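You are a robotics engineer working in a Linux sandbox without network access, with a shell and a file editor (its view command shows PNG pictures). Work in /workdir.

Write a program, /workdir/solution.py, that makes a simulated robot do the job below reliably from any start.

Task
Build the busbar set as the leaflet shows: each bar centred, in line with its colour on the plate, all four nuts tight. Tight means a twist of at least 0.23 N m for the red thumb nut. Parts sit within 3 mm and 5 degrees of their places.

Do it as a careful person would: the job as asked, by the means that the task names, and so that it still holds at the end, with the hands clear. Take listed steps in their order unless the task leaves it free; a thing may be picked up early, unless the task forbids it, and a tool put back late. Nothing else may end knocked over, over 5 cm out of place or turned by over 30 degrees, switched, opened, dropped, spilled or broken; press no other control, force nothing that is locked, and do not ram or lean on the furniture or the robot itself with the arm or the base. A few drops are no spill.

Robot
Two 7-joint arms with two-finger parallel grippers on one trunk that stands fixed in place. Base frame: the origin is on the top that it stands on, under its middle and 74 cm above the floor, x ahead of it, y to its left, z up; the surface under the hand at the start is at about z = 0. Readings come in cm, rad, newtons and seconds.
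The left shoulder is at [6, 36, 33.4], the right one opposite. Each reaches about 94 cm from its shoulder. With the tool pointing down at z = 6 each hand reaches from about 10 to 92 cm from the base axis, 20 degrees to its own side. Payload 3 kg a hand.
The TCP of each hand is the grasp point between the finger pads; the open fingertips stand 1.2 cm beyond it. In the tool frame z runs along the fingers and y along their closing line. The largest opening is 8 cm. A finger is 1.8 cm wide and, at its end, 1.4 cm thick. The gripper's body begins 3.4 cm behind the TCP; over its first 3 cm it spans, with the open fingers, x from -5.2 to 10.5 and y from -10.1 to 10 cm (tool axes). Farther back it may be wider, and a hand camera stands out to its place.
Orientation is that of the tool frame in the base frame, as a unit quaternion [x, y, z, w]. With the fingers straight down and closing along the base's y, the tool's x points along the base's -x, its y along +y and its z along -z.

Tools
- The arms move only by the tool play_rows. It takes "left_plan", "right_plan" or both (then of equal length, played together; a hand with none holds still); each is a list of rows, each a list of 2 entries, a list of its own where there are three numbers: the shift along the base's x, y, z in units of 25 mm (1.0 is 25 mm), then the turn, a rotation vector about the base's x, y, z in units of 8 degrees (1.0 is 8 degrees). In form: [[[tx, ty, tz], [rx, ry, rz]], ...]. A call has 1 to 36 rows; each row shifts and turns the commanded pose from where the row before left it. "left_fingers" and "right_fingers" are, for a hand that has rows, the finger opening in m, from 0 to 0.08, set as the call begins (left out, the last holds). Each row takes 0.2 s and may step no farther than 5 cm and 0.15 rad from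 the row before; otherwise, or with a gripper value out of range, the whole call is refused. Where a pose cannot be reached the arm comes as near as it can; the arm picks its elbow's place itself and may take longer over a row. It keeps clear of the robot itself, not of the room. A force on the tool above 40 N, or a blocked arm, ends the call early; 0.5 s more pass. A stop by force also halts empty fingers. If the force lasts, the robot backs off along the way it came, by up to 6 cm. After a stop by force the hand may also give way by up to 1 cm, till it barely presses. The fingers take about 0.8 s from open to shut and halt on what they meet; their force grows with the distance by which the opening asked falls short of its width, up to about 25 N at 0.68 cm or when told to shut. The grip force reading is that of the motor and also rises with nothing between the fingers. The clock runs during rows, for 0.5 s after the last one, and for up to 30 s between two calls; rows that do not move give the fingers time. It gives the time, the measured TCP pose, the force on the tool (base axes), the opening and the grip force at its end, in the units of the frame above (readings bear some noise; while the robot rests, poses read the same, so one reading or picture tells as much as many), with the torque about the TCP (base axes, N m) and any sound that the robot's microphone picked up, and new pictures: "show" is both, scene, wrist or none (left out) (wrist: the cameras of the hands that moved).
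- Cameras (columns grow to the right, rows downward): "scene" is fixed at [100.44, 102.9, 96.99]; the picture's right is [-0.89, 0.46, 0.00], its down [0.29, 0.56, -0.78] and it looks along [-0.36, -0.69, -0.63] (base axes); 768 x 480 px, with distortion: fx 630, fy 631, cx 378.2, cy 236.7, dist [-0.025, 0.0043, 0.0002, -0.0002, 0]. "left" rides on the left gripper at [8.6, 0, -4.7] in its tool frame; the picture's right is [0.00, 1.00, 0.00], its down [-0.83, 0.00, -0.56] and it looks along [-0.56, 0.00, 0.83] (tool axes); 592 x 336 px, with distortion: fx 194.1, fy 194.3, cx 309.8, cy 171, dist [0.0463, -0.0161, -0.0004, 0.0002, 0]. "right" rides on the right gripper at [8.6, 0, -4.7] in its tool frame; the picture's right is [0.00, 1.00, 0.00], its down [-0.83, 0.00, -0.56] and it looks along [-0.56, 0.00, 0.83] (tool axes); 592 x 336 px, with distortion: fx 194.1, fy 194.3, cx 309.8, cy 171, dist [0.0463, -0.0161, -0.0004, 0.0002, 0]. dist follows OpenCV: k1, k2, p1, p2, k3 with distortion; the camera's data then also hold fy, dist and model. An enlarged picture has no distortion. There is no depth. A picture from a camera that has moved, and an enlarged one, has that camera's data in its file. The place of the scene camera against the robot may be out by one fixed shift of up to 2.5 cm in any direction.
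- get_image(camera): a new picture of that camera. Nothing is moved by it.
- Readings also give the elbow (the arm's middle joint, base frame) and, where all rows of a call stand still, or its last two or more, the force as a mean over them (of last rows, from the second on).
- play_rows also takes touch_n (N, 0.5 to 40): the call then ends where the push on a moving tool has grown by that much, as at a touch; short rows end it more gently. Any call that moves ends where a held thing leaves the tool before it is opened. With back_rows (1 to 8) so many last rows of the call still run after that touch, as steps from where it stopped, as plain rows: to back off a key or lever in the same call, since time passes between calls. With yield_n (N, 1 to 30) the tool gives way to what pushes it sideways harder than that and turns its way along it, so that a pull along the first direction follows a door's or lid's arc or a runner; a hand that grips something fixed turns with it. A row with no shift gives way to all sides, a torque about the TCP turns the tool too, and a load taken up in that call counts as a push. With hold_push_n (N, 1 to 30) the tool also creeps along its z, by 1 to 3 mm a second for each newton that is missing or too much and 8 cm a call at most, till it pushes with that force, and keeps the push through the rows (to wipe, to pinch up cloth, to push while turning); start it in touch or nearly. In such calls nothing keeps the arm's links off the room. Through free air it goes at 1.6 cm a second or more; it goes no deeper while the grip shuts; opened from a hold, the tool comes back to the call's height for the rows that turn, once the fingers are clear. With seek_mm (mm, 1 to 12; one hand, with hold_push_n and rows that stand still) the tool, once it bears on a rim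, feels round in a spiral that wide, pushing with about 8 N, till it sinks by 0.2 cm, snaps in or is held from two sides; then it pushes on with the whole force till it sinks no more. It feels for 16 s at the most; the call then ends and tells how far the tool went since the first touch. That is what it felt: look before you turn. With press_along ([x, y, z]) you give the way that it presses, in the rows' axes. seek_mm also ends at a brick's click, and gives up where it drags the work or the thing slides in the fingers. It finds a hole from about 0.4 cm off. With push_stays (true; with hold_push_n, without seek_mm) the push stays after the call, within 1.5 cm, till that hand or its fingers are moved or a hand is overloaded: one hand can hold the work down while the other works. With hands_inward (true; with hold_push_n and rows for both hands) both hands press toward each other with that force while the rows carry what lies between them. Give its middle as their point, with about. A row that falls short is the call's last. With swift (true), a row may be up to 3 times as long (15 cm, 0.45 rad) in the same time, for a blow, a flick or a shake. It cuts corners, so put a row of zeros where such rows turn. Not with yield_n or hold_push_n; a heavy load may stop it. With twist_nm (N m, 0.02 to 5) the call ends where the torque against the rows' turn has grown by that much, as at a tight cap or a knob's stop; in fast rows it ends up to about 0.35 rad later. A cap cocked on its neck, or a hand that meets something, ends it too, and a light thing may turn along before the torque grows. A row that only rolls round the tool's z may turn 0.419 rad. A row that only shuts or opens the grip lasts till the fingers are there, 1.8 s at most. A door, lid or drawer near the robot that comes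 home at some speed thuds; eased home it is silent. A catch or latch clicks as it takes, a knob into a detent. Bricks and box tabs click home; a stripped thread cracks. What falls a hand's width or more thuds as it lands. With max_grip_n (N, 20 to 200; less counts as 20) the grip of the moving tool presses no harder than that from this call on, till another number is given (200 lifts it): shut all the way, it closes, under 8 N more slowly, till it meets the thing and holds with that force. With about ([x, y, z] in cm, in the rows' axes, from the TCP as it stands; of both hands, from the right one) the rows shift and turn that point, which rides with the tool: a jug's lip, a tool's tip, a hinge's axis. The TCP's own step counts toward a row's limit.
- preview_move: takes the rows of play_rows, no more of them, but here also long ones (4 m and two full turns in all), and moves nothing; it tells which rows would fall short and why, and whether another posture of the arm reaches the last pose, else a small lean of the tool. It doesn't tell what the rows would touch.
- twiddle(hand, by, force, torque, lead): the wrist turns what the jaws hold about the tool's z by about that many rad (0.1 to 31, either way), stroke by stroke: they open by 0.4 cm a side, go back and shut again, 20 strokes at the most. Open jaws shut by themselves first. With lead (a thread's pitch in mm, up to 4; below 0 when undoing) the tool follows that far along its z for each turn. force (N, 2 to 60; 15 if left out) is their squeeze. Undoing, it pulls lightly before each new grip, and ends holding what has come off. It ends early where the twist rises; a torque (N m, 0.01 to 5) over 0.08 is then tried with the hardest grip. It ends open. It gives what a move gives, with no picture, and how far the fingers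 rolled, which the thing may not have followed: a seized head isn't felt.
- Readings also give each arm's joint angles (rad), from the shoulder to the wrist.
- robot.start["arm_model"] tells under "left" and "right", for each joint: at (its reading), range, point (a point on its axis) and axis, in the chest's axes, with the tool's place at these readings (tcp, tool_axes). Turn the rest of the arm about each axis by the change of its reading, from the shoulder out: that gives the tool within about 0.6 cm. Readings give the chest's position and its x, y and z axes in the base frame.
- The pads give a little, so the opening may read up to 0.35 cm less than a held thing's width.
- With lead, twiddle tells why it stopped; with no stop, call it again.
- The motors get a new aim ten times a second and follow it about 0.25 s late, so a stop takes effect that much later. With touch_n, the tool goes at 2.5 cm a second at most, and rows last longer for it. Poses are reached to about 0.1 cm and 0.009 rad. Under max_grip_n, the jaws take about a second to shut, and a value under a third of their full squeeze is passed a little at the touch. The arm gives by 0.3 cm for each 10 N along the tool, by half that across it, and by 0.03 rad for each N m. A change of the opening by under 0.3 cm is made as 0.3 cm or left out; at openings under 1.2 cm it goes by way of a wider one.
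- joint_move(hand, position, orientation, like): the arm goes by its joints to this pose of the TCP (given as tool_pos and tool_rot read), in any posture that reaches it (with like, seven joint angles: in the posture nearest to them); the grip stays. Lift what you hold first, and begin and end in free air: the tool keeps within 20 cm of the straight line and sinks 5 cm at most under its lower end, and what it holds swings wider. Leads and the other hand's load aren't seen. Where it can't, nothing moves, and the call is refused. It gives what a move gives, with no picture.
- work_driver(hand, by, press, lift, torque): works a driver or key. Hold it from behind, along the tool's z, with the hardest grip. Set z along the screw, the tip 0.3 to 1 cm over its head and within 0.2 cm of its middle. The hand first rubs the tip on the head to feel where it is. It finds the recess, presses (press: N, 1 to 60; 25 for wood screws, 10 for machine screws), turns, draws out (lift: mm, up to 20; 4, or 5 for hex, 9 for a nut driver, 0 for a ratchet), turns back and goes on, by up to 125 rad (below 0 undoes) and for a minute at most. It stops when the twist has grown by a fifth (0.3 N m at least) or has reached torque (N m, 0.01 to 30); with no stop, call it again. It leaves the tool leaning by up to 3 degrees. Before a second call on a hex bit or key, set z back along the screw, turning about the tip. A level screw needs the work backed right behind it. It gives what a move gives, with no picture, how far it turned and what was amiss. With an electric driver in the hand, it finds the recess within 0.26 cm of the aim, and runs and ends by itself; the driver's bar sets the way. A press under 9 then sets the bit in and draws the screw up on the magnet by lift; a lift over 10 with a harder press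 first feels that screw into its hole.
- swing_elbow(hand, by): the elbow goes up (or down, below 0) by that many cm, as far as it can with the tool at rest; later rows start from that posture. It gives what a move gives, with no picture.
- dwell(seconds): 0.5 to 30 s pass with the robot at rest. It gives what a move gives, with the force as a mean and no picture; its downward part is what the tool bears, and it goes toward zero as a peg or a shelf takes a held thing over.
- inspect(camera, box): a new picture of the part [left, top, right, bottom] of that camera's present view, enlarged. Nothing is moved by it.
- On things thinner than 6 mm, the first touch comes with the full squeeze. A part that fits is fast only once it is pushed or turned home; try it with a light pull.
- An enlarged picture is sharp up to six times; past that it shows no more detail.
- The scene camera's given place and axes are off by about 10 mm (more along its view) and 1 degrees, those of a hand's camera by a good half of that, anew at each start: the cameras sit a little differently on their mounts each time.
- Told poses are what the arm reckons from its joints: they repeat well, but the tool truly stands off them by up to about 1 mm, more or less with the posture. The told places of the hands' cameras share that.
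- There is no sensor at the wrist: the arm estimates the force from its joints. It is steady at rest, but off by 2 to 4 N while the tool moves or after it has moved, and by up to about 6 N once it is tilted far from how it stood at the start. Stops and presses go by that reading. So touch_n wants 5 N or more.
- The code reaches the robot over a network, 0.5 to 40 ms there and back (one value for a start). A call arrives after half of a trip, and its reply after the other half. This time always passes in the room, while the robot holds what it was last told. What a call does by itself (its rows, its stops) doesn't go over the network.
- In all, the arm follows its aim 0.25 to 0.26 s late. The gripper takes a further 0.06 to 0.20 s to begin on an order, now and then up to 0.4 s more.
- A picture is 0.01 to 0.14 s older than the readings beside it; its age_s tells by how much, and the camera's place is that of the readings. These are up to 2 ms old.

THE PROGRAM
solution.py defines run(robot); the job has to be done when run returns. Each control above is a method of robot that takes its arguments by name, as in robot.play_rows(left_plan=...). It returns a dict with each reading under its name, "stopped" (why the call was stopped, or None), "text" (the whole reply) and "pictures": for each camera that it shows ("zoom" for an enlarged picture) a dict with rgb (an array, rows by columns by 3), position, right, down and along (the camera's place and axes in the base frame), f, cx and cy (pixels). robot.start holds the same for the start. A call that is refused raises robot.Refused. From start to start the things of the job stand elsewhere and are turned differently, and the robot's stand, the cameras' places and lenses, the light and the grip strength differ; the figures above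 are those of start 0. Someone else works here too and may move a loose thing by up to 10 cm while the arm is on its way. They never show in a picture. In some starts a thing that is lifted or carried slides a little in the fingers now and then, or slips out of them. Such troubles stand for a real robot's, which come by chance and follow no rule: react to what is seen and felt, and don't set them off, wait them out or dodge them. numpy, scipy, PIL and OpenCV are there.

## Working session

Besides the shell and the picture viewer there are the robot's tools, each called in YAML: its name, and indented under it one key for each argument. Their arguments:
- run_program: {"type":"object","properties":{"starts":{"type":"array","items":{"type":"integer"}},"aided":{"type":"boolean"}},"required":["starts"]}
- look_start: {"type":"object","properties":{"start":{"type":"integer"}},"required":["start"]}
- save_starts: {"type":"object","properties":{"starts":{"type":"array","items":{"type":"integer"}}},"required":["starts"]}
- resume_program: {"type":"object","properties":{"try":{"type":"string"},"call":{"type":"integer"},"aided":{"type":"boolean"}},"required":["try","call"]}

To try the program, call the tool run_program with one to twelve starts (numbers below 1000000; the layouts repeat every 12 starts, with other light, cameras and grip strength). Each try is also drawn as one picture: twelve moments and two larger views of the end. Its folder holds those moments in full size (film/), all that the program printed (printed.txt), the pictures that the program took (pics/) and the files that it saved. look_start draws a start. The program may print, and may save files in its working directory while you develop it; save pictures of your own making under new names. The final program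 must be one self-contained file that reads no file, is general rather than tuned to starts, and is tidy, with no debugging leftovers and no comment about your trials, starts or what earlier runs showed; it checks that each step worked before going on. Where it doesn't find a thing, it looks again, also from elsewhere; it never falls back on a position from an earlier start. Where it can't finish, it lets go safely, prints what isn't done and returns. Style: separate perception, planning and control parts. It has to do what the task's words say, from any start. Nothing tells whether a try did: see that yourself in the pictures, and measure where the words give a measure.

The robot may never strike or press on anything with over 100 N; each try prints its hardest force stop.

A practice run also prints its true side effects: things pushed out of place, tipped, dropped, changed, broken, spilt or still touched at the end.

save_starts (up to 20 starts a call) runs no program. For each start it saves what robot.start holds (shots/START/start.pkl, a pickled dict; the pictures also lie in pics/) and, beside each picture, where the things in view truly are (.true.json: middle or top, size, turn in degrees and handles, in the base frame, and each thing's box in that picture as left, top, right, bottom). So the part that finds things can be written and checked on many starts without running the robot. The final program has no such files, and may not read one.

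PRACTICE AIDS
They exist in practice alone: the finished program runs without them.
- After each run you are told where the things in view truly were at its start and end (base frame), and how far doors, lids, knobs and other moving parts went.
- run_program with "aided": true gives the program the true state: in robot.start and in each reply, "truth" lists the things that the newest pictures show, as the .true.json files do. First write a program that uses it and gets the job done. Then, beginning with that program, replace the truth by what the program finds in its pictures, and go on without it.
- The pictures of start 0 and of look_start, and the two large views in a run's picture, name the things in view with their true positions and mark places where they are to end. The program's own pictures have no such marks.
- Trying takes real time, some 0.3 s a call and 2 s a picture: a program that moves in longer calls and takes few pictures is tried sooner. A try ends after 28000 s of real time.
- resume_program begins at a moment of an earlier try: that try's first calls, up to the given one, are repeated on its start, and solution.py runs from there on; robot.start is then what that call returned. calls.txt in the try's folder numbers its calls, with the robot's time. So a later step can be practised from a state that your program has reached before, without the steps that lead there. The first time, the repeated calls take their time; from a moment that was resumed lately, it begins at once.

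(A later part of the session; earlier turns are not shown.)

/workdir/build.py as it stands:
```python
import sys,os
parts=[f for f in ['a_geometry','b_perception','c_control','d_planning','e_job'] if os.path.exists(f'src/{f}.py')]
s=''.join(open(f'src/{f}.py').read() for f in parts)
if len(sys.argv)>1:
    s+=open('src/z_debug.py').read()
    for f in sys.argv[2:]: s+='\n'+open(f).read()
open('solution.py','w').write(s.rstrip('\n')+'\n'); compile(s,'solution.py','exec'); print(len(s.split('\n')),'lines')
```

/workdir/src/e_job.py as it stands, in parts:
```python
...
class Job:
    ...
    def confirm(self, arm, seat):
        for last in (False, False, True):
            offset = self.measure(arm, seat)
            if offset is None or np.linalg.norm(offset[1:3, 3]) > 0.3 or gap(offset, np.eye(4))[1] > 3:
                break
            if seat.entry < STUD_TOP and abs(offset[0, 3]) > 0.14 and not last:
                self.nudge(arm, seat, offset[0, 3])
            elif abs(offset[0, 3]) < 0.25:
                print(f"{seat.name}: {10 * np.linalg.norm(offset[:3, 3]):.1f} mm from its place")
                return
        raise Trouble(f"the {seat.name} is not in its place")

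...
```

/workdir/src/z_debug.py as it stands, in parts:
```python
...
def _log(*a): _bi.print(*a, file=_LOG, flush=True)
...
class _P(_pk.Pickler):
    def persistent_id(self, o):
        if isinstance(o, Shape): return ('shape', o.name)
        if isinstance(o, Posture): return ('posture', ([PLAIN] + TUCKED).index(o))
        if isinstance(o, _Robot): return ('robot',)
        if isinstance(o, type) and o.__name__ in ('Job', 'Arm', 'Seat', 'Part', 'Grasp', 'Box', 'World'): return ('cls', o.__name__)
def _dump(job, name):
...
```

run_program:
  starts: [2,4,10,11,8,9]
  aided: true

```text
start 2: the program ran to its end; ended at 68 s after 32 calls; force stops 0; side effects: none; picture: runs/025_start2/film.png
truly, at the start (base frame, cm): brown support middle [65.7, -10.2, 1.3], turned 176.0 degrees; grey clamp middle [48.6, 22.0, 1.0], turned 175.0 degrees; brown support middle [60.4, -10.4, 1.3], turned 172.0 degrees; grey clamp middle [40.7, 26.0, 1.0], turned -169.0 degrees; red busbar middle [38.3, -42.7, 1.8], turned 111.0 degrees; yellow busbar middle [46.2, -39.8, 1.8], turned 111.0 degrees; blue busbar middle [34.4, -44.2, 1.8], turned 111.0 degrees; black busbar middle [42.2, -41.2, 1.8], turned 111.0 degrees; phase barrier middle [30.4, -45.7, 3.1], turned 111.0 degrees; phase barrier middle [26.5, -47.1, 3.1], turned 111.0 degrees; phase barrier middle [22.6, -48.6, 3.1], turned 111.0 degrees; clear shroud middle [62.2, 18.1, 1.2], turned 72.0 degrees; red thumb nut middle [65.9, -25.0, 0.8], turned 76.0 degrees; red thumb nut middle [58.0, -26.4, 0.8], turned 86.0 degrees; red thumb nut middle [67.9, 2.5, 0.8], turned 82.0 degrees; red thumb nut middle [61.7, 1.8, 0.8], turned 76.0 degrees
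truly, at the end (base frame, cm): brown support middle [65.7, -10.2, 1.3], turned 176.0 degrees; grey clamp middle [48.6, 22.0, 1.0], turned 175.0 degrees; brown support middle [60.4, -10.4, 1.3], turned 172.0 degrees; grey clamp middle [40.7, 26.0, 1.0], turned -169.0 degrees; red busbar middle [38.3, -42.7, 1.8], turned 111.0 degrees; yellow busbar middle [46.2, -39.8, 1.8], turned 111.0 degrees; blue busbar middle [34.4, -44.2, 1.8], turned 111.0 degrees; black busbar middle [42.2, -41.2, 1.8], turned 111.0 degrees; phase barrier middle [30.4, -45.7, 3.1], turned 111.0 degrees; phase barrier middle [26.5, -47.1, 3.1], turned 111.0 degrees; phase barrier middle [22.6, -48.6, 3.1], turned 111.0 degrees; clear shroud middle [62.2, 18.1, 1.2], turned 72.0 degrees; red thumb nut middle [65.9, -25.0, 0.8], turned 76.0 degrees; red thumb nut middle [58.0, -26.4, 0.8], turned 86.0 degrees; red thumb nut middle [67.9, 2.5, 0.8], turned 82.0 degrees; red thumb nut middle [61.7, 1.8, 0.8], turned 76.0 degrees
^^^^^^^^^^^
  File "solution.py", line 1441, in _main
    def _main(robot): _orun(robot)
                      ~~~~~^^^^^^^
  File "solution.py", line 1349, in run
    job.fill(seat)
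    ~~~~~~~~^^^^^^
  File "solution.py", line 1430, in w
    if name == 'fill': _dump(self, f'state{_N[0]}.pkl'); _save()
                       ~~~~~^^^^^^^^^^^^^^^^^^^^^^^^^^^
  File "solution.py", line 1420, in _dump
    with open(name, 'wb') as f: _P(f).dump(job)
                                ~~~~~~~~~~^^^^^
_pickle.PicklingError: Can't pickle <class '<run_path>.Chain'>: import of module '<run_path>' failed

 real 106

start 4: the program ran to its end; ended at 68 s after 32 calls; force stops 0; side effects: none; picture: runs/025_start4/film.png
truly, at the start (base frame, cm): brown support middle [66.0, -3.4, 1.3], turned -179.0 degrees; grey clamp middle [46.0, 30.8, 1.0], turned 171.0 degrees; brown support middle [60.6, -1.7, 1.3], turned -179.0 degrees; grey clamp middle [31.1, 21.6, 1.0], turned 145.0 degrees; red busbar middle [57.7, -35.3, 1.8], turned 87.0 degrees; yellow busbar middle [66.1, -35.8, 1.8], turned 87.0 degrees; blue busbar middle [53.5, -35.1, 1.8], turned 87.0 degrees; black busbar middle [61.9, -35.5, 1.8], turned 87.0 degrees; phase barrier middle [49.3, -34.9, 3.1], turned 87.0 degrees; phase barrier middle [45.1, -34.7, 3.1], turned 87.0 degrees; phase barrier middle [40.9, -34.5, 3.1], turned 87.0 degrees; clear shroud middle [61.0, 27.4, 1.2], turned 86.0 degrees; red thumb nut middle [66.9, -16.6, 0.8], turned 66.0 degrees; red thumb nut middle [61.2, -16.3, 0.8], turned 91.0 degrees; red thumb nut middle [67.2, 11.7, 0.8], turned 90.0 degrees; red thumb nut middle [61.3, 12.5, 0.8], turned 95.0 degrees
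truly, at the end (base frame, cm): brown support middle [66.0, -3.4, 1.3], turned -179.0 degrees; grey clamp middle [46.0, 30.8, 1.0], turned 171.0 degrees; brown support middle [60.6, -1.7, 1.3], turned -179.0 degrees; grey clamp middle [31.1, 21.6, 1.0], turned 145.0 degrees; red busbar middle [57.7, -35.3, 1.8], turned 87.0 degrees; yellow busbar middle [66.1, -35.8, 1.8], turned 87.0 degrees; blue busbar middle [53.5, -35.1, 1.8], turned 87.0 degrees; black busbar middle [61.9, -35.5, 1.8], turned 87.0 degrees; phase barrier middle [49.3, -34.9, 3.1], turned 87.0 degrees; phase barrier middle [45.1, -34.7, 3.1], turned 87.0 degrees; phase barrier middle [40.9, -34.5, 3.1], turned 87.0 degrees; clear shroud middle [61.0, 27.4, 1.2], turned 86.0 degrees; red thumb nut middle [66.9, -16.6, 0.8], turned 66.0 degrees; red thumb nut middle [61.2, -16.3, 0.8], turned 91.0 degrees; red thumb nut middle [67.2, 11.7, 0.8], turned 90.0 degrees; red thumb nut middle [61.3, 12.5, 0.8], turned 95.0 degrees
^^^^^^^^^^^
  File "solution.py", line 1441, in _main
    def _main(robot): _orun(robot)
                      ~~~~~^^^^^^^
  File "solution.py", line 1349, in run
    job.fill(seat)
    ~~~~~~~~^^^^^^
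  File "solution.py", line 1430, in w
    if name == 'fill': _dump(self, f'state{_N[0]}.pkl'); _save()
                       ~~~~~^^^^^^^^^^^^^^^^^^^^^^^^^^^
  File "solution.py", line 1420, in _dump
    with open(name, 'wb') as f: _P(f).dump(job)
                                ~~~~~~~~~~^^^^^
_pickle.PicklingError: Can't pickle <class '<run_path>.Chain'>: import of module '<run_path>' failed

 real 96

start 10: the program ran to its end; ended at 68 s after 32 calls; force stops 0; side effects: none; picture: runs/025_start10/film.png
truly, at the start (base frame, cm): brown support middle [63.3, -10.6, 1.3], turned 169.0 degrees; grey clamp middle [48.0, 25.7, 1.0], turned 168.0 degrees; brown support middle [57.4, -9.4, 1.3], turned 169.0 degrees; grey clamp middle [37.9, 23.7, 1.0], turned 172.0 degrees; red busbar middle [40.6, -41.1, 1.8], turned 66.0 degrees; yellow busbar middle [48.3, -44.6, 1.8], turned 66.0 degrees; blue busbar middle [36.8, -39.4, 1.8], turned 66.0 degrees; black busbar middle [44.4, -42.9, 1.8], turned 66.0 degrees; phase barrier middle [33.0, -37.6, 3.1], turned 66.0 degrees; phase barrier middle [29.1, -35.9, 3.1], turned 66.0 degrees; phase barrier middle [25.3, -34.1, 3.1], turned 66.0 degrees; clear shroud middle [60.1, 18.6, 1.2], turned 79.0 degrees; red thumb nut middle [58.8, -26.3, 0.8], turned 77.0 degrees; red thumb nut middle [54.4, -23.9, 0.8], turned 82.0 degrees; red thumb nut middle [65.3, 2.4, 0.8], turned 87.0 degrees; red thumb nut middle [58.3, 3.1, 0.8], turned 79.0 degrees
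truly, at the end (base frame, cm): brown support middle [63.3, -10.6, 1.3], turned 169.0 degrees; grey clamp middle [48.0, 25.7, 1.0], turned 168.0 degrees; brown support middle [57.4, -9.4, 1.3], turned 169.0 degrees; grey clamp middle [37.9, 23.7, 1.0], turned 172.0 degrees; red busbar middle [40.6, -41.1, 1.8], turned 66.0 degrees; yellow busbar middle [48.3, -44.6, 1.8], turned 66.0 degrees; blue busbar middle [36.8, -39.4, 1.8], turned 66.0 degrees; black busbar middle [44.4, -42.9, 1.8], turned 66.0 degrees; phase barrier middle [33.0, -37.6, 3.1], turned 66.0 degrees; phase barrier middle [29.1, -35.9, 3.1], turned 66.0 degrees; phase barrier middle [25.3, -34.1, 3.1], turned 66.0 degrees; clear shroud middle [60.1, 18.6, 1.2], turned 79.0 degrees; red thumb nut middle [58.8, -26.3, 0.8], turned 77.0 degrees; red thumb nut middle [54.4, -23.9, 0.8], turned 82.0 degrees; red thumb nut middle [65.3, 2.4, 0.8], turned 87.0 degrees; red thumb nut middle [58.3, 3.1, 0.8], turned 79.0 degrees
^^^^^^^^^^^
  File "solution.py", line 1441, in _main
    def _main(robot): _orun(robot)
                      ~~~~~^^^^^^^
  File "solution.py", line 1349, in run
    job.fill(seat)
    ~~~~~~~~^^^^^^
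  File "solution.py", line 1430, in w
    if name == 'fill': _dump(self, f'state{_N[0]}.pkl'); _save()
                       ~~~~~^^^^^^^^^^^^^^^^^^^^^^^^^^^
  File "solution.py", line 1420, in _dump
    with open(name, 'wb') as f: _P(f).dump(job)
                                ~~~~~~~~~~^^^^^
_pickle.PicklingError: Can't pickle <class '<run_path>.Chain'>: import of module '<run_path>' failed

 real 100

start 11: the program ran to its end; ended at 69 s after 32 calls; force stops 0; side effects: none; picture: runs/025_start11/film.png
truly, at the start (base frame, cm): brown support middle [67.4, 1.9, 1.3], turned -171.0 degrees; grey clamp middle [42.7, 25.8, 1.0], turned -179.0 degrees; brown support middle [61.5, 1.5, 1.3], turned -172.0 degrees; grey clamp middle [30.5, 28.1, 1.0], turned 155.0 degrees; red busbar middle [53.4, -34.7, 1.8], turned 97.0 degrees; yellow busbar middle [61.8, -33.6, 1.8], turned 97.0 degrees; blue busbar middle [49.3, -35.2, 1.8], turned 97.0 degrees; black busbar middle [57.6, -34.1, 1.8], turned 97.0 degrees; phase barrier middle [45.1, -35.8, 3.1], turned 97.0 degrees; phase barrier middle [41.0, -36.3, 3.1], turned 97.0 degrees; phase barrier middle [36.8, -36.8, 3.1], turned 97.0 degrees; clear shroud middle [57.3, 31.2, 1.2], turned 97.0 degrees; red thumb nut middle [66.3, -19.7, 0.8], turned 61.0 degrees; red thumb nut middle [66.7, -13.1, 0.8], turned 75.0 degrees; red thumb nut middle [65.5, 16.2, 0.8], turned 95.0 degrees; red thumb nut middle [60.3, 16.3, 0.8], turned 88.0 degrees
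truly, at the end (base frame, cm): brown support middle [67.4, 1.9, 1.3], turned -171.0 degrees; grey clamp middle [42.7, 25.8, 1.0], turned -179.0 degrees; brown support middle [61.5, 1.5, 1.3], turned -172.0 degrees; grey clamp middle [30.5, 28.1, 1.0], turned 155.0 degrees; red busbar middle [53.4, -34.7, 1.8], turned 97.0 degrees; yellow busbar middle [61.8, -33.6, 1.8], turned 97.0 degrees; blue busbar middle [49.3, -35.2, 1.8], turned 97.0 degrees; black busbar middle [57.6, -34.1, 1.8], turned 97.0 degrees; phase barrier middle [45.1, -35.8, 3.1], turned 97.0 degrees; phase barrier middle [41.0, -36.3, 3.1], turned 97.0 degrees; phase barrier middle [36.8, -36.8, 3.1], turned 97.0 degrees; clear shroud middle [57.3, 31.2, 1.2], turned 97.0 degrees; red thumb nut middle [66.3, -19.7, 0.8], turned 61.0 degrees; red thumb nut middle [66.7, -13.1, 0.8], turned 75.0 degrees; red thumb nut middle [65.5, 16.2, 0.8], turned 95.0 degrees; red thumb nut middle [60.3, 16.3, 0.8], turned 88.0 degrees
^^^^^^^^^^^
  File "solution.py", line 1441, in _main
    def _main(robot): _orun(robot)
                      ~~~~~^^^^^^^
  File "solution.py", line 1349, in run
    job.fill(seat)
    ~~~~~~~~^^^^^^
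  File "solution.py", line 1430, in w
    if name == 'fill': _dump(self, f'state{_N[0]}.pkl'); _save()
                       ~~~~~^^^^^^^^^^^^^^^^^^^^^^^^^^^
  File "solution.py", line 1420, in _dump
    with open(name, 'wb') as f: _P(f).dump(job)
                                ~~~~~~~~~~^^^^^
_pickle.PicklingError: Can't pickle <class '<run_path>.Chain'>: import of module '<run_path>' failed

 real 101

start 8: the program ran to its end; ended at 68 s after 32 calls; force stops 0; side effects: none; picture: runs/025_start8/film.png
truly, at the start (base frame, cm): brown support middle [65.1, -8.8, 1.3], turned 176.0 degrees; grey clamp middle [47.6, 29.2, 1.0], turned 164.0 degrees; brown support middle [60.2, -7.1, 1.3], turned 174.0 degrees; grey clamp middle [39.7, 27.5, 1.0], turned 168.0 degrees; red busbar middle [55.3, -43.1, 1.8], turned 89.0 degrees; yellow busbar middle [63.7, -43.3, 1.8], turned 89.0 degrees; blue busbar middle [51.1, -43.0, 1.8], turned 89.0 degrees; black busbar middle [59.5, -43.2, 1.8], turned 89.0 degrees; phase barrier middle [46.9, -42.9, 3.1], turned 89.0 degrees; phase barrier middle [42.7, -42.8, 3.1], turned 89.0 degrees; phase barrier middle [38.5, -42.7, 3.1], turned 89.0 degrees; clear shroud middle [61.9, 23.3, 1.2], turned 85.0 degrees; red thumb nut middle [63.6, -24.5, 0.8], turned 109.0 degrees; red thumb nut middle [59.0, -20.7, 0.8], turned 85.0 degrees; red thumb nut middle [67.1, 5.1, 0.8], turned 64.0 degrees; red thumb nut middle [61.0, 5.4, 0.8], turned 84.0 degrees
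truly, at the end (base frame, cm): brown support middle [65.1, -8.8, 1.3], turned 176.0 degrees; grey clamp middle [47.6, 29.2, 1.0], turned 164.0 degrees; brown support middle [60.2, -7.1, 1.3], turned 174.0 degrees; grey clamp middle [39.7, 27.5, 1.0], turned 168.0 degrees; red busbar middle [55.3, -43.1, 1.8], turned 89.0 degrees; yellow busbar middle [63.7, -43.3, 1.8], turned 89.0 degrees; blue busbar middle [51.1, -43.0, 1.8], turned 89.0 degrees; black busbar middle [59.5, -43.2, 1.8], turned 89.0 degrees; phase barrier middle [46.9, -42.9, 3.1], turned 89.0 degrees; phase barrier middle [42.7, -42.8, 3.1], turned 89.0 degrees; phase barrier middle [38.5, -42.7, 3.1], turned 89.0 degrees; clear shroud middle [61.9, 23.3, 1.2], turned 85.0 degrees; red thumb nut middle [63.6, -24.5, 0.8], turned 109.0 degrees; red thumb nut middle [59.0, -20.7, 0.8], turned 85.0 degrees; red thumb nut middle [67.1, 5.1, 0.8], turned 64.0 degrees; red thumb nut middle [61.0, 5.4, 0.8], turned 84.0 degrees
^^^^^^^^^^^
  File "solution.py", line 1441, in _main
    def _main(robot): _orun(robot)
                      ~~~~~^^^^^^^
  File "solution.py", line 1349, in run
    job.fill(seat)
    ~~~~~~~~^^^^^^
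  File "solution.py", line 1430, in w
    if name == 'fill': _dump(self, f'state{_N[0]}.pkl'); _save()
                       ~~~~~^^^^^^^^^^^^^^^^^^^^^^^^^^^
  File "solution.py", line 1420, in _dump
    with open(name, 'wb') as f: _P(f).dump(job)
                                ~~~~~~~~~~^^^^^
_pickle.PicklingError: Can't pickle <class '<run_path>.Chain'>: import of module '<run_path>' failed

 real 106

start 9: the program ran to its end; ended at 68 s after 32 calls; force stops 0; side effects: none; picture: runs/025_start9/film.png
truly, at the start (base frame, cm): brown support middle [65.5, -10.9, 1.3], turned 175.0 degrees; grey clamp middle [47.0, 19.0, 1.0], turned 177.0 degrees; brown support middle [59.7, -11.2, 1.3], turned 174.0 degrees; grey clamp middle [36.0, 23.1, 1.0], turned 176.0 degrees; red busbar middle [43.1, -44.6, 1.8], turned 63.0 degrees; yellow busbar middle [50.6, -48.5, 1.8], turned 63.0 degrees; blue busbar middle [39.4, -42.7, 1.8], turned 63.0 degrees; black busbar middle [46.8, -46.6, 1.8], turned 63.0 degrees; phase barrier middle [35.7, -40.8, 3.1], turned 63.0 degrees; phase barrier middle [31.9, -38.8, 3.1], turned 63.0 degrees; phase barrier middle [28.2, -36.9, 3.1], turned 63.0 degrees; clear shroud middle [62.0, 23.3, 1.2], turned 86.0 degrees; red thumb nut middle [54.5, -28.8, 0.8], turned 56.0 degrees; red thumb nut middle [57.6, -23.5, 0.8], turned 91.0 degrees; red thumb nut middle [65.2, 5.9, 0.8], turned 80.0 degrees; red thumb nut middle [59.7, 1.9, 0.8], turned 83.0 degrees
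truly, at the end (base frame, cm): brown support middle [65.5, -10.9, 1.3], turned 175.0 degrees; grey clamp middle [47.0, 19.0, 1.0], turned 177.0 degrees; brown support middle [59.7, -11.2, 1.3], turned 174.0 degrees; grey clamp middle [36.0, 23.1, 1.0], turned 176.0 degrees; red busbar middle [43.1, -44.6, 1.8], turned 63.0 degrees; yellow busbar middle [50.6, -48.5, 1.8], turned 63.0 degrees; blue busbar middle [39.4, -42.7, 1.8], turned 63.0 degrees; black busbar middle [46.8, -46.6, 1.8], turned 63.0 degrees; phase barrier middle [35.7, -40.8, 3.1], turned 63.0 degrees; phase barrier middle [31.9, -38.8, 3.1], turned 63.0 degrees; phase barrier middle [28.2, -36.9, 3.1], turned 63.0 degrees; clear shroud middle [62.0, 23.3, 1.2], turned 86.0 degrees; red thumb nut middle [54.5, -28.8, 0.8], turned 56.0 degrees; red thumb nut middle [57.6, -23.5, 0.8], turned 91.0 degrees; red thumb nut middle [65.2, 5.9, 0.8], turned 80.0 degrees; red thumb nut middle [59.7, 1.9, 0.8], turned 83.0 degrees
^^^^^^^^^^^
  File "solution.py", line 1441, in _main
    def _main(robot): _orun(robot)
                      ~~~~~^^^^^^^
  File "solution.py", line 1349, in run
    job.fill(seat)
    ~~~~~~~~^^^^^^
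  File "solution.py", line 1430, in w
    if name == 'fill': _dump(self, f'state{_N[0]}.pkl'); _save()
                       ~~~~~^^^^^^^^^^^^^^^^^^^^^^^^^^^
  File "solution.py", line 1420, in _dump
    with open(name, 'wb') as f: _P(f).dump(job)
                                ~~~~~~~~~~^^^^^
_pickle.PicklingError: Can't pickle <class '<run_path>.Chain'>: import of module '<run_path>' failed

 real 106
```

```bash
cd /workdir && sed -i "s/if isinstance(o, type) and o.__name__ in ('Job', 'Arm', 'Seat', 'Part', 'Grasp', 'Box', 'World')/if isinstance(o, type) and globals().get(o.__name__) is o/" src/z_debug.py && python3 - <<'E'
s=open('/workdir/src/z_debug.py').read()
s=s.replace('''    with open(name, 'wb') as f: _P(f).dump(job)''','''    try:
        with open(name, 'wb') as f: _P(f).dump(job)
    except Exception as e: _log('DUMP FAILED', e)''')
open('/workdir/src/z_debug.py','w').write(s)
E
python3 build.py debug
```

```text
1450 lines
```

run_program:
  starts: [2,10,11,8]
  aided: true

```text
start 2: the program ran to its end; ended at 1784 s after 491 calls; force stops 0; side effects: none; picture: runs/026_start2/film.png
truly, at the start (base frame, cm): brown support middle [65.7, -10.2, 1.3], turned 176.0 degrees; grey clamp middle [48.6, 22.0, 1.0], turned 175.0 degrees; brown support middle [60.4, -10.4, 1.3], turned 172.0 degrees; grey clamp middle [40.7, 26.0, 1.0], turned -169.0 degrees; red busbar middle [38.3, -42.7, 1.8], turned 111.0 degrees; yellow busbar middle [46.2, -39.8, 1.8], turned 111.0 degrees; blue busbar middle [34.4, -44.2, 1.8], turned 111.0 degrees; black busbar middle [42.2, -41.2, 1.8], turned 111.0 degrees; phase barrier middle [30.4, -45.7, 3.1], turned 111.0 degrees; phase barrier middle [26.5, -47.1, 3.1], turned 111.0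 degrees; phase barrier middle [22.6, -48.6, 3.1], turned 111.0 degrees; clear shroud middle [62.2, 18.1, 1.2], turned 72.0 degrees; red thumb nut middle [65.9, -25.0, 0.8], turned 76.0 degrees; red thumb nut middle [58.0, -26.4, 0.8], turned 86.0 degrees; red thumb nut middle [67.9, 2.5, 0.8], turned 82.0 degrees; red thumb nut middle [61.7, 1.8, 0.8], turned 76.0 degrees
truly, at the end (base frame, cm): brown support middle [44.3, -16.9, 2.6], turned 82.0 degrees; grey clamp middle [46.7, 0.0, 5.3], turned -98.0 degrees; brown support middle [46.6, 0.0, 2.6], turned -98.0 degrees; grey clamp middle [44.4, -16.8, 5.3], turned 83.0 degrees; red busbar middle [40.4, -7.8, 4.1], turned 82.0 degrees; yellow busbar middle [43.8, -8.1, 4.1], turned 82.0 degrees; blue busbar middle [47.2, -8.7, 4.1], turned -98.0 degrees; black busbar middle [50.5, -9.1, 4.1], turned 82.0 degrees; phase barrier middle [42.1, -8.0, 4.0], turned -98.0 degrees; phase barrier middle [48.8, -8.8, 4.0], turned 82.0 degrees; phase barrier middle [45.5, -8.4, 4.0], turned 83.0 degrees; clear shroud middle [45.5, -8.4, 7.5], turned 82.0 degrees; red thumb nut middle [51.8, -17.8, 7.5], turned 22.0 degrees; red thumb nut middle [36.9, -15.8, 7.5], turned -154.0 degrees; red thumb nut middle [39.2, 1.0, 7.5], turned 35.0 degrees; red thumb nut middle [54.0, -1.0, 7.5], turned 100.0 degrees
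## nut 3 0.35 5.336042355555874 5.349418980987474 6.318 True
## nut 4 0.35 5.4360060970734905 5.422012931241606 4.712 True
 real 2254

start 10: the program ran to its end; ended at 1635 s after 469 calls; force stops 0; side effects: none; picture: runs/026_start10/film.png
truly, at the start (base frame, cm): brown support middle [63.3, -10.6, 1.3], turned 169.0 degrees; grey clamp middle [48.0, 25.7, 1.0], turned 168.0 degrees; brown support middle [57.4, -9.4, 1.3], turned 169.0 degrees; grey clamp middle [37.9, 23.7, 1.0], turned 172.0 degrees; red busbar middle [40.6, -41.1, 1.8], turned 66.0 degrees; yellow busbar middle [48.3, -44.6, 1.8], turned 66.0 degrees; blue busbar middle [36.8, -39.4, 1.8], turned 66.0 degrees; black busbar middle [44.4, -42.9, 1.8], turned 66.0 degrees; phase barrier middle [33.0, -37.6, 3.1], turned 66.0 degrees; phase barrier middle [29.1, -35.9, 3.1], turned 66.0 degrees; phase barrier middle [25.3, -34.1, 3.1], turned 66.0 degrees; clear shroud middle [60.1, 18.6, 1.2], turned 79.0 degrees; red thumb nut middle [58.8, -26.3, 0.8], turned 77.0 degrees; red thumb nut middle [54.4, -23.9, 0.8], turned 82.0 degrees; red thumb nut middle [65.3, 2.4, 0.8], turned 87.0 degrees; red thumb nut middle [58.3, 3.1, 0.8], turned 79.0 degrees
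truly, at the end (base frame, cm): brown support middle [43.1, 0.4, 2.6], turned -99.0 degrees; grey clamp middle [43.2, 0.4, 5.3], turned -99.0 degrees; brown support middle [40.6, -16.4, 2.6], turned 82.0 degrees; grey clamp middle [40.6, -16.5, 5.3], turned 81.0 degrees; red busbar middle [36.8, -7.3, 4.1], turned 81.0 degrees; yellow busbar middle [40.2, -7.7, 4.1], turned 81.0 degrees; blue busbar middle [43.5, -8.2, 4.1], turned -99.0 degrees; black busbar middle [46.9, -8.8, 4.1], turned 81.0 degrees; phase barrier middle [38.5, -7.5, 4.0], turned -98.0 degrees; phase barrier middle [41.8, -8.1, 4.0], turned -98.0 degrees; phase barrier middle [45.2, -8.5, 4.0], turned -98.0 degrees; clear shroud middle [41.8, -8.1, 7.5], turned 82.0 degrees; red thumb nut middle [48.0, -17.5, 7.5], turned 46.0 degrees; red thumb nut middle [33.2, -15.3, 7.5], turned -53.0 degrees; red thumb nut middle [35.7, 1.5, 7.5], turned 51.0 degrees; red thumb nut middle [50.5, -0.7, 7.5], turned 127.0 degrees
## nut 3 0.35 5.363302330986732 5.374385867157869 6.039 True
## nut 4 0.35 5.367685028957845 5.373723999108918 0.192 True
 real 2069

start 11: the program ran to its end; ended at 1575 s after 451 calls; force stops 0; side effects: none; picture: runs/026_start11/film.png
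truly, at the start (base frame, cm): brown support middle [67.4, 1.9, 1.3], turned -171.0 degrees; grey clamp middle [42.7, 25.8, 1.0], turned -179.0 degrees; brown support middle [61.5, 1.5, 1.3], turned -172.0 degrees; grey clamp middle [30.5, 28.1, 1.0], turned 155.0 degrees; red busbar middle [53.4, -34.7, 1.8], turned 97.0 degrees; yellow busbar middle [61.8, -33.6, 1.8], turned 97.0 degrees; blue busbar middle [49.3, -35.2, 1.8], turned 97.0 degrees; black busbar middle [57.6, -34.1, 1.8], turned 97.0 degrees; phase barrier middle [45.1, -35.8, 3.1], turned 97.0 degrees; phase barrier middle [41.0, -36.3, 3.1], turned 97.0 degrees; phase barrier middle [36.8, -36.8, 3.1], turned 97.0 degrees; clear shroud middle [57.3, 31.2, 1.2], turned 97.0 degrees; red thumb nut middle [66.3, -19.7, 0.8], turned 61.0 degrees; red thumb nut middle [66.7, -13.1, 0.8], turned 75.0 degrees; red thumb nut middle [65.5, 16.2, 0.8], turned 95.0 degrees; red thumb nut middle [60.3, 16.3, 0.8], turned 88.0 degrees
truly, at the end (base frame, cm): brown support middle [47.1, -9.9, 2.6], turned 93.0 degrees; grey clamp middle [47.1, -9.8, 5.3], turned 94.0 degrees; brown support middle [46.0, 7.2, 2.6], turned -87.0 degrees; grey clamp middle [46.0, 7.2, 5.3], turned 93.0 degrees; red busbar middle [41.4, -1.6, 4.1], turned 94.0 degrees; yellow busbar middle [44.8, -1.4, 4.1], turned 94.0 degrees; blue busbar middle [48.2, -1.2, 4.1], turned 94.0 degrees; black busbar middle [51.6, -0.9, 4.1], turned 94.0 degrees; phase barrier middle [49.9, -1.1, 4.0], turned 93.0 degrees; phase barrier middle [43.1, -1.6, 4.0], turned 94.0 degrees; phase barrier middle [46.5, -1.3, 4.0], turned -87.0 degrees; clear shroud middle [46.5, -1.3, 7.5], turned 93.0 degrees; red thumb nut middle [54.5, -9.3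, 7.5], turned 68.0 degrees; red thumb nut middle [39.6, -10.3, 7.5], turned 116.0 degrees; red thumb nut middle [53.5, 7.6, 7.5], turned 37.0 degrees; red thumb nut middle [38.5, 6.7, 7.5], turned 35.0 degrees
## nut 3 0.35 5.371765101198918 5.362609443512265 3.159 True
## nut 4 0.35 5.199076804329756 5.181080545290499 0.035 True
 real 1896

start 8: the program ran to its end; ended at 1555 s after 423 calls; force stops 0; side effects: none; picture: runs/026_start8/film.png
truly, at the start (base frame, cm): brown support middle [65.1, -8.8, 1.3], turned 176.0 degrees; grey clamp middle [47.6, 29.2, 1.0], turned 164.0 degrees; brown support middle [60.2, -7.1, 1.3], turned 174.0 degrees; grey clamp middle [39.7, 27.5, 1.0], turned 168.0 degrees; red busbar middle [55.3, -43.1, 1.8], turned 89.0 degrees; yellow busbar middle [63.7, -43.3, 1.8], turned 89.0 degrees; blue busbar middle [51.1, -43.0, 1.8], turned 89.0 degrees; black busbar middle [59.5, -43.2, 1.8], turned 89.0 degrees; phase barrier middle [46.9, -42.9, 3.1], turned 89.0 degrees; phase barrier middle [42.7, -42.8, 3.1], turned 89.0 degrees; phase barrier middle [38.5, -42.7, 3.1], turned 89.0 degrees; clear shroud middle [61.9, 23.3, 1.2], turned 85.0 degrees; red thumb nut middle [63.6, -24.5, 0.8], turned 109.0 degrees; red thumb nut middle [59.0, -20.7, 0.8], turned 85.0 degrees; red thumb nut middle [67.1, 5.1, 0.8], turned 64.0 degrees; red thumb nut middle [61.0, 5.4, 0.8], turned 84.0 degrees
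truly, at the end (base frame, cm): brown support middle [46.1, 2.8, 2.6], turned -95.0 degrees; grey clamp middle [46.0, 2.8, 5.3], turned -95.0 degrees; brown support middle [44.7, -14.3, 2.6], turned 85.0 degrees; grey clamp middle [44.6, -14.2, 5.3], turned -94.0 degrees; red busbar middle [40.3, -5.2, 4.1], turned 85.0 degrees; yellow busbar middle [43.6, -5.5, 4.1], turned 85.0 degrees; blue busbar middle [47.0, -5.9, 4.1], turned 85.0 degrees; black busbar middle [50.4, -6.0, 4.1], turned 85.0 degrees; phase barrier middle [41.9, -5.4, 4.0], turned 86.0 degrees; phase barrier middle [48.7, -6.1, 4.0], turned 85.0 degrees; phase barrier middle [45.4, -5.8, 4.0], turned 85.0 degrees; clear shroud middle [45.3, -5.6, 7.5], turned 85.0 degrees; red thumb nut middle [52.1, -14.8, 7.4], turned -4.0 degrees; red thumb nut middle [37.2, -13.6, 7.5], turned 174.0 degrees; red thumb nut middle [38.6, 3.4, 7.5], turned 177.0 degrees; red thumb nut middle [53.5, 2.1, 7.4], turned 50.0 degrees
## nut 3 0.35 5.326811173886388 5.307558881530625 0.017 True
## nut 4 0.35 5.41614656592739 5.4082290480154835 2.688 True
 real 1829
```

```bash
cd /workdir; for s in 2 10 11 8; do echo "--- $s"; grep -E '^##|REFUSED' runs/026_start$s/log.txt | sed -E 's/([0-9]\.[0-9]{2})[0-9]+/\1/g; s/ mm from its place//' | tr '\n' ';' | sed 's/## //g'; echo; done; cat runs/026_start2/printed.txt | tail -5
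```

```text
--- 2
right support: 0.7;left support: 1.1;red bar: 0.7;yellow bar: 0.4;blue bar: 0.6;black bar: 0.6;barrier 1: 0.5;the fingers met something on their way to the barrier;barrier 2: 0.4;barrier 3: 0.4;right clamp: 0.7;left clamp: 1.0;shroud: 0.9;start 6.07;height 5.81 13.27;height 5.55 0.70;start 6.07;height 5.80 14.14;height 5.54 1.38;height 5.51 0.00;start 6.10;height 5.76 13.62;height 5.63 6.02;height 5.52 0.00;start 6.19;height 5.79 11.17;height 5.59 0.00;nut 1 0.08 5.61 5.42 9.16 True;nut 2 0.08 5.46 5.40 6.33 True;nut 3 0.08 5.54 5.35 8.67 True;nut 4 0.08 5.59 5.46 6.14 True;nut 1 0.35 5.41 5.42 6.14 True;nut 2 0.35 5.36 5.34 6.72 True;nut 3 0.35 5.34 5.35 0.55 True;nut 4 0.35 5.46 5.43 1.50 True;nut 1 0.35 5.40 5.37 3.56 True;nut 2 0.35 5.32 5.34 0.03 True;nut 3 0.35 5.33 5.34 6.31 True;nut 4 0.35 5.43 5.42 4.71 True;
--- 10
right support: 0.6;left support: 0.7;red bar: 0.7;yellow bar: 0.9;blue bar: 0.8;black bar: 0.8;barrier 1: 0.6;barrier 2: 1.0;barrier 3: 0.7;right clamp: 0.4;left clamp: 1.0;shroud: 0.7;start 6.07;height 5.71 10.47;height 5.50 0.00;start 6.10;height 5.77 11.52;height 5.50 0.00;start 6.11;height 5.75 13.09;height 5.50 0.53;start 6.10;height 5.77 13.27;height 5.52 0.87;nut 1 0.08 5.49 5.34 8.43 True;nut 2 0.08 5.51 5.44 6.56 True;nut 3 0.08 5.54 5.36 8.51 True;nut 4 0.08 5.54 5.40 6.54 True;nut 1 0.35 5.34 5.33 0.01 True;nut 2 0.35 5.38 5.36 3.38 True;nut 3 0.35 5.35 5.33 6.35 True;nut 4 0.35 5.40 5.37 1.51 True;nut 1 0.35 5.36 5.35 3.7 True;nut 2 0.35 5.34 5.34 8.91 True;nut 3 0.35 5.36 5.37 6.03 True;nut 4 0.35 5.36 5.37 0.19 True;
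--- 11
right support: 0.6;left support: 0.9;red bar: 0.9;yellow bar: 0.4;blue bar: 0.3;black bar: 0.8;barrier 1: 1.4;barrier 2: 0.9;barrier 3: 0.6;right clamp: 0.6;left clamp: 1.2;shroud: 1.4;start 6.05;height 5.79 13.62;height 5.60 4.99;height 5.50 0.00;start 6.08;height 5.87 16.93;height 5.59 4.35;height 5.49 0.00;start 6.11;height 5.75 13.62;height 5.52 0.00;start 6.04;height 5.79 13.25;height 5.54 0.66;nut 1 0.08 5.50 5.32 8.69 True;nut 2 0.08 5.51 5.36 6.35 True;nut 3 0.08 5.52 5.36 7.97 True;nut 4 0.08 5.40 5.25 7.34 True;nut 1 0.35 5.20 5.18 0.01 True;nut 2 0.35 5.40 5.34 1.90 True;nut 3 0.35 5.35 5.36 0.03 True;nut 4 0.35 5.23 5.22 1.50 True;nut 1 0.35 5.20 5.18 0.01 True;nut 2 0.35 5.35 5.35 0.29 True;nut 3 0.35 5.37 5.36 3.15 True;nut 4 0.35 5.19 5.18 0.03 True;
--- 8
right support: 0.5;left support: 0.5;red bar: 1.4;yellow bar: 0.9;blue bar: 0.5;black bar: 1.0;barrier 1: 0.3;barrier 2: 1.2;barrier 3: 1.2;right clamp: 0.6;left clamp: 0.7;shroud: 0.4;start 6.05;height 5.77 13.62;height 5.50 1.05;height 5.50 0.00;start 6.08;height 5.80 13.27;height 5.60 3.65;height 5.49 0.00;start 6.08;height 5.77 13.60;height 5.51 0.00;start 6.11;height 5.79 14.31;height 5.55 1.75;height 5.48 0.00;nut 1 0.08 5.51 5.34 8.63 True;nut 2 0.08 5.50 5.40 5.62 True;nut 3 0.08 5.50 5.31 8.69 True;nut 4 0.08 5.53 5.40 5.46 True;nut 1 0.35 5.34 5.32 0.82 True;nut 2 0.35 5.39 5.38 0.01 True;nut 3 0.35 5.33 5.29 0.71 True;nut 4 0.35 5.43 5.43 0.19 True;nut 1 0.35 5.30 5.31 0.71 True;nut 2 0.35 5.38 5.38 3.36 True;nut 3 0.35 5.32 5.30 0.01 True;nut 4 0.35 5.41 5.40 2.68 True;
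## nut 3 0.35 5.336042355555874 5.349418980987474 6.318 True
## nut 4 0.35 5.4360060970734905 5.422012931241606 4.712 True
 real 2254
```

```bash
cd /workdir && awk '/> tighten/{c++} c>=1' runs/026_start2/log.txt | grep -E "^##|rolled|TRUTH red thumb" | sed -E 's/([0-9]\.[0-9]{3})[0-9]+/\1/g' | cut -c1-330 | head -60
```

```text
        TRUTH red thumb nut (54.0, -1.0, 7.5) -174.0 0
    #417 t1252.4 l (53.99,-1.13,8.19|-59.08,-0.04,0.16) w4.55 F[0.8 0.6 0.8] M[-0.19  0.07  0.13] [-1.5  -1.    2.06  1.92  1.1   0.98 -1.01] EL[11.31, 6.89, 47.2] STOP the twist at the wrist rose to the torque asked for ['stops so far: 1', 'fingers rolled: 9.163', 'strokes: 6', 'stopped: the twist at the wrist rose to the torqu
## nut 1 0.08 5.610 5.426 9.163 True
        TRUTH red thumb nut (36.9, -15.8, 7.5) -64.0 0
    #424 t1311.9 r (36.93,-15.89,8.23|-39.01,0.23,0.65) w4.55 F[ 1.7  1.3 -1.7] M[-0.05  0.23 -0.05]  STOP the twist at the wrist rose to the torque asked for ['stops so far: 1', 'fingers rolled: 6.336', 'strokes: 6', 'stopped: the twist at the wrist rose to the torque asked for']
## nut 2 0.08 5.465 5.407 6.336 True
        TRUTH red thumb nut (51.8, -17.8, 7.5) 48.0 0
    #430 t1366.6 r (51.77,-17.88,8.07|-38.79,-0.55,-0.17) w4.55 F[ 0.9  0.3 -0.6] M[0.14 0.18 0.01]  STOP the twist at the wrist rose to the torque asked for ['stops so far: 1', 'fingers rolled: 8.674', 'strokes: 5', 'stopped: the twist at the wrist rose to the torque asked for']
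## nut 3 0.08 5.542 5.357 8.674 True
        TRUTH red thumb nut (39.2, 1.0, 7.5) 157.0 0
    #437 t1426.6 l (39.13,0.92,8.21|-106.83,0.66,0.07) w4.54 F[ 0.4  0.5 -0.3] M[-0.11 -0.05  0.02]  STOP the twist at the wrist rose to the torque asked for ['stops so far: 1', 'fingers rolled: 6.144', 'strokes: 6', 'stopped: the twist at the wrist rose to the torque asked for']
## nut 4 0.08 5.595 5.467 6.144 True
        TRUTH red thumb nut (54.0, -1.0, 7.5) 101.0 0
    #443 t1483.8 l (53.99,-1.13,8.41|-64.58,0.80,-0.23) w4.46 F[-1.5 -1.  -0.4] M[ 0.05 -0.36  0.06] [-1.51 -0.99  2.07  1.91  1.07  0.99 -1.1 ] EL[11.6, 7.01, 47.42] STOP the twist at the wrist rose to the torque asked for ['stops so far: 1', 'fingers rolled: 6.144', 'strokes: 6', 'stopped: the twist at the wrist rose to the to
## nut 1 0.35 5.412 5.425 6.144 True
        TRUTH red thumb nut (36.9, -15.8, 7.5) -143.0 0
    #450 t1541.6 r (36.91,-15.85,8.44|51.95,0.26,-0.00) w4.55 F[ 0.7  0.1 -0.6] M[0.12 0.22 0.05]  STOP the twist at the wrist rose to the torque asked for ['stops so far: 1', 'fingers rolled: 6.72', 'strokes: 5', 'stopped: the twist at the wrist rose to the torque asked for']
## nut 2 0.35 5.360 5.346 6.72 True
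        TRUTH red thumb nut (51.8, -17.8, 7.5) 24.0 0
    #456 t1562.8 r (51.75,-17.94,8.34|69.64,0.35,0.10) w4.56 F[ 1.9  0.6 -0.3] M[0.16 0.27 0.09]  STOP the twist at the wrist rose to the torque asked for ['stops so far: 1', 'fingers rolled: 0.559', 'strokes: 2', 'stopped: the twist at the wrist rose to the torque asked for']
## nut 3 0.35 5.346 5.351 0.559 True
        TRUTH red thumb nut (39.2, 1.0, 7.5) 41.0 0
    #463 t1597.9 l (39.19,0.93,8.35|-153.54,0.33,0.08) w4.46 F[ 0.7 -0.8  0.4] M[ 0.08 -0.11  0.04]  STOP the twist at the wrist rose to the torque asked for ['stops so far: 1', 'fingers rolled: 1.501', 'strokes: 4', 'stopped: the twist at the wrist rose to the torque asked for']
## nut 4 0.35 5.465 5.439 1.501 True
        TRUTH red thumb nut (54.0, -1.0, 7.5) 99.0 0
    #469 t1656.7 l (53.95,-1.15,8.42|53.75,0.46,0.10) w4.47 F[-0.4 -1.  -1. ] M[ 0.11 -0.08  0.13] [-1.43 -1.16  1.93  1.9   1.26  1.13  0.9 ] EL[9.3, 5.1, 43.5] STOP the twist at the wrist rose to the torque asked for ['stops so far: 1', 'fingers rolled: 3.56', 'strokes: 7', 'stopped: the twist at the wrist rose to the torque a
## nut 1 0.35 5.407 5.372 3.56 True
        TRUTH red thumb nut (36.9, -15.8, 7.5) -154.0 0
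    #476 t1680.4 r (36.91,-15.82,8.36|66.90,0.22,-0.13) w4.49 F[0.8 1.  0.3] M[-0.12  0.12  0.12]  STOP the twist at the wrist rose to the torque asked for ['stops so far: 1', 'fingers rolled: 0.035', 'strokes: 2', 'stopped: the twist at the wrist rose to the torque asked for']
## nut 2 0.35 5.324 5.345 0.035 True
        TRUTH red thumb nut (51.8, -17.8, 7.5) 22.0 0
        TRUTH red thumb nut (54.0, -1.0, 7.5) 100.0 0
    #482 t1742.3 r (51.79,-17.87,8.39|-25.88,-0.25,-0.06) w4.58 F[ 0.5  0.4 -1. ] M[0.02 0.03 0.03]  STOP the twist at the wrist rose to the torque asked for ['stops so far: 1', 'fingers rolled: 6.318', 'strokes: 7', 'stopped: the twist at the wrist rose to the torque asked for']
## nut 3 0.35 5.336 5.349 6.318 True
        TRUTH red thumb nut (39.2, 1.0, 7.5) 35.0 0
    #489 t1783.0 l (39.18,0.88,8.37|170.71,-0.10,0.24) w4.46 F[0.  2.2 1.1] M[-0.34 -0.05  0.16]  STOP the twist at the wrist rose to the torque asked for ['stops so far: 1', 'fingers rolled: 4.712', 'strokes: 4', 'stopped: the twist at the wrist rose to the torque asked for']
## nut 4 0.35 5.436 5.422 4.712 True
```

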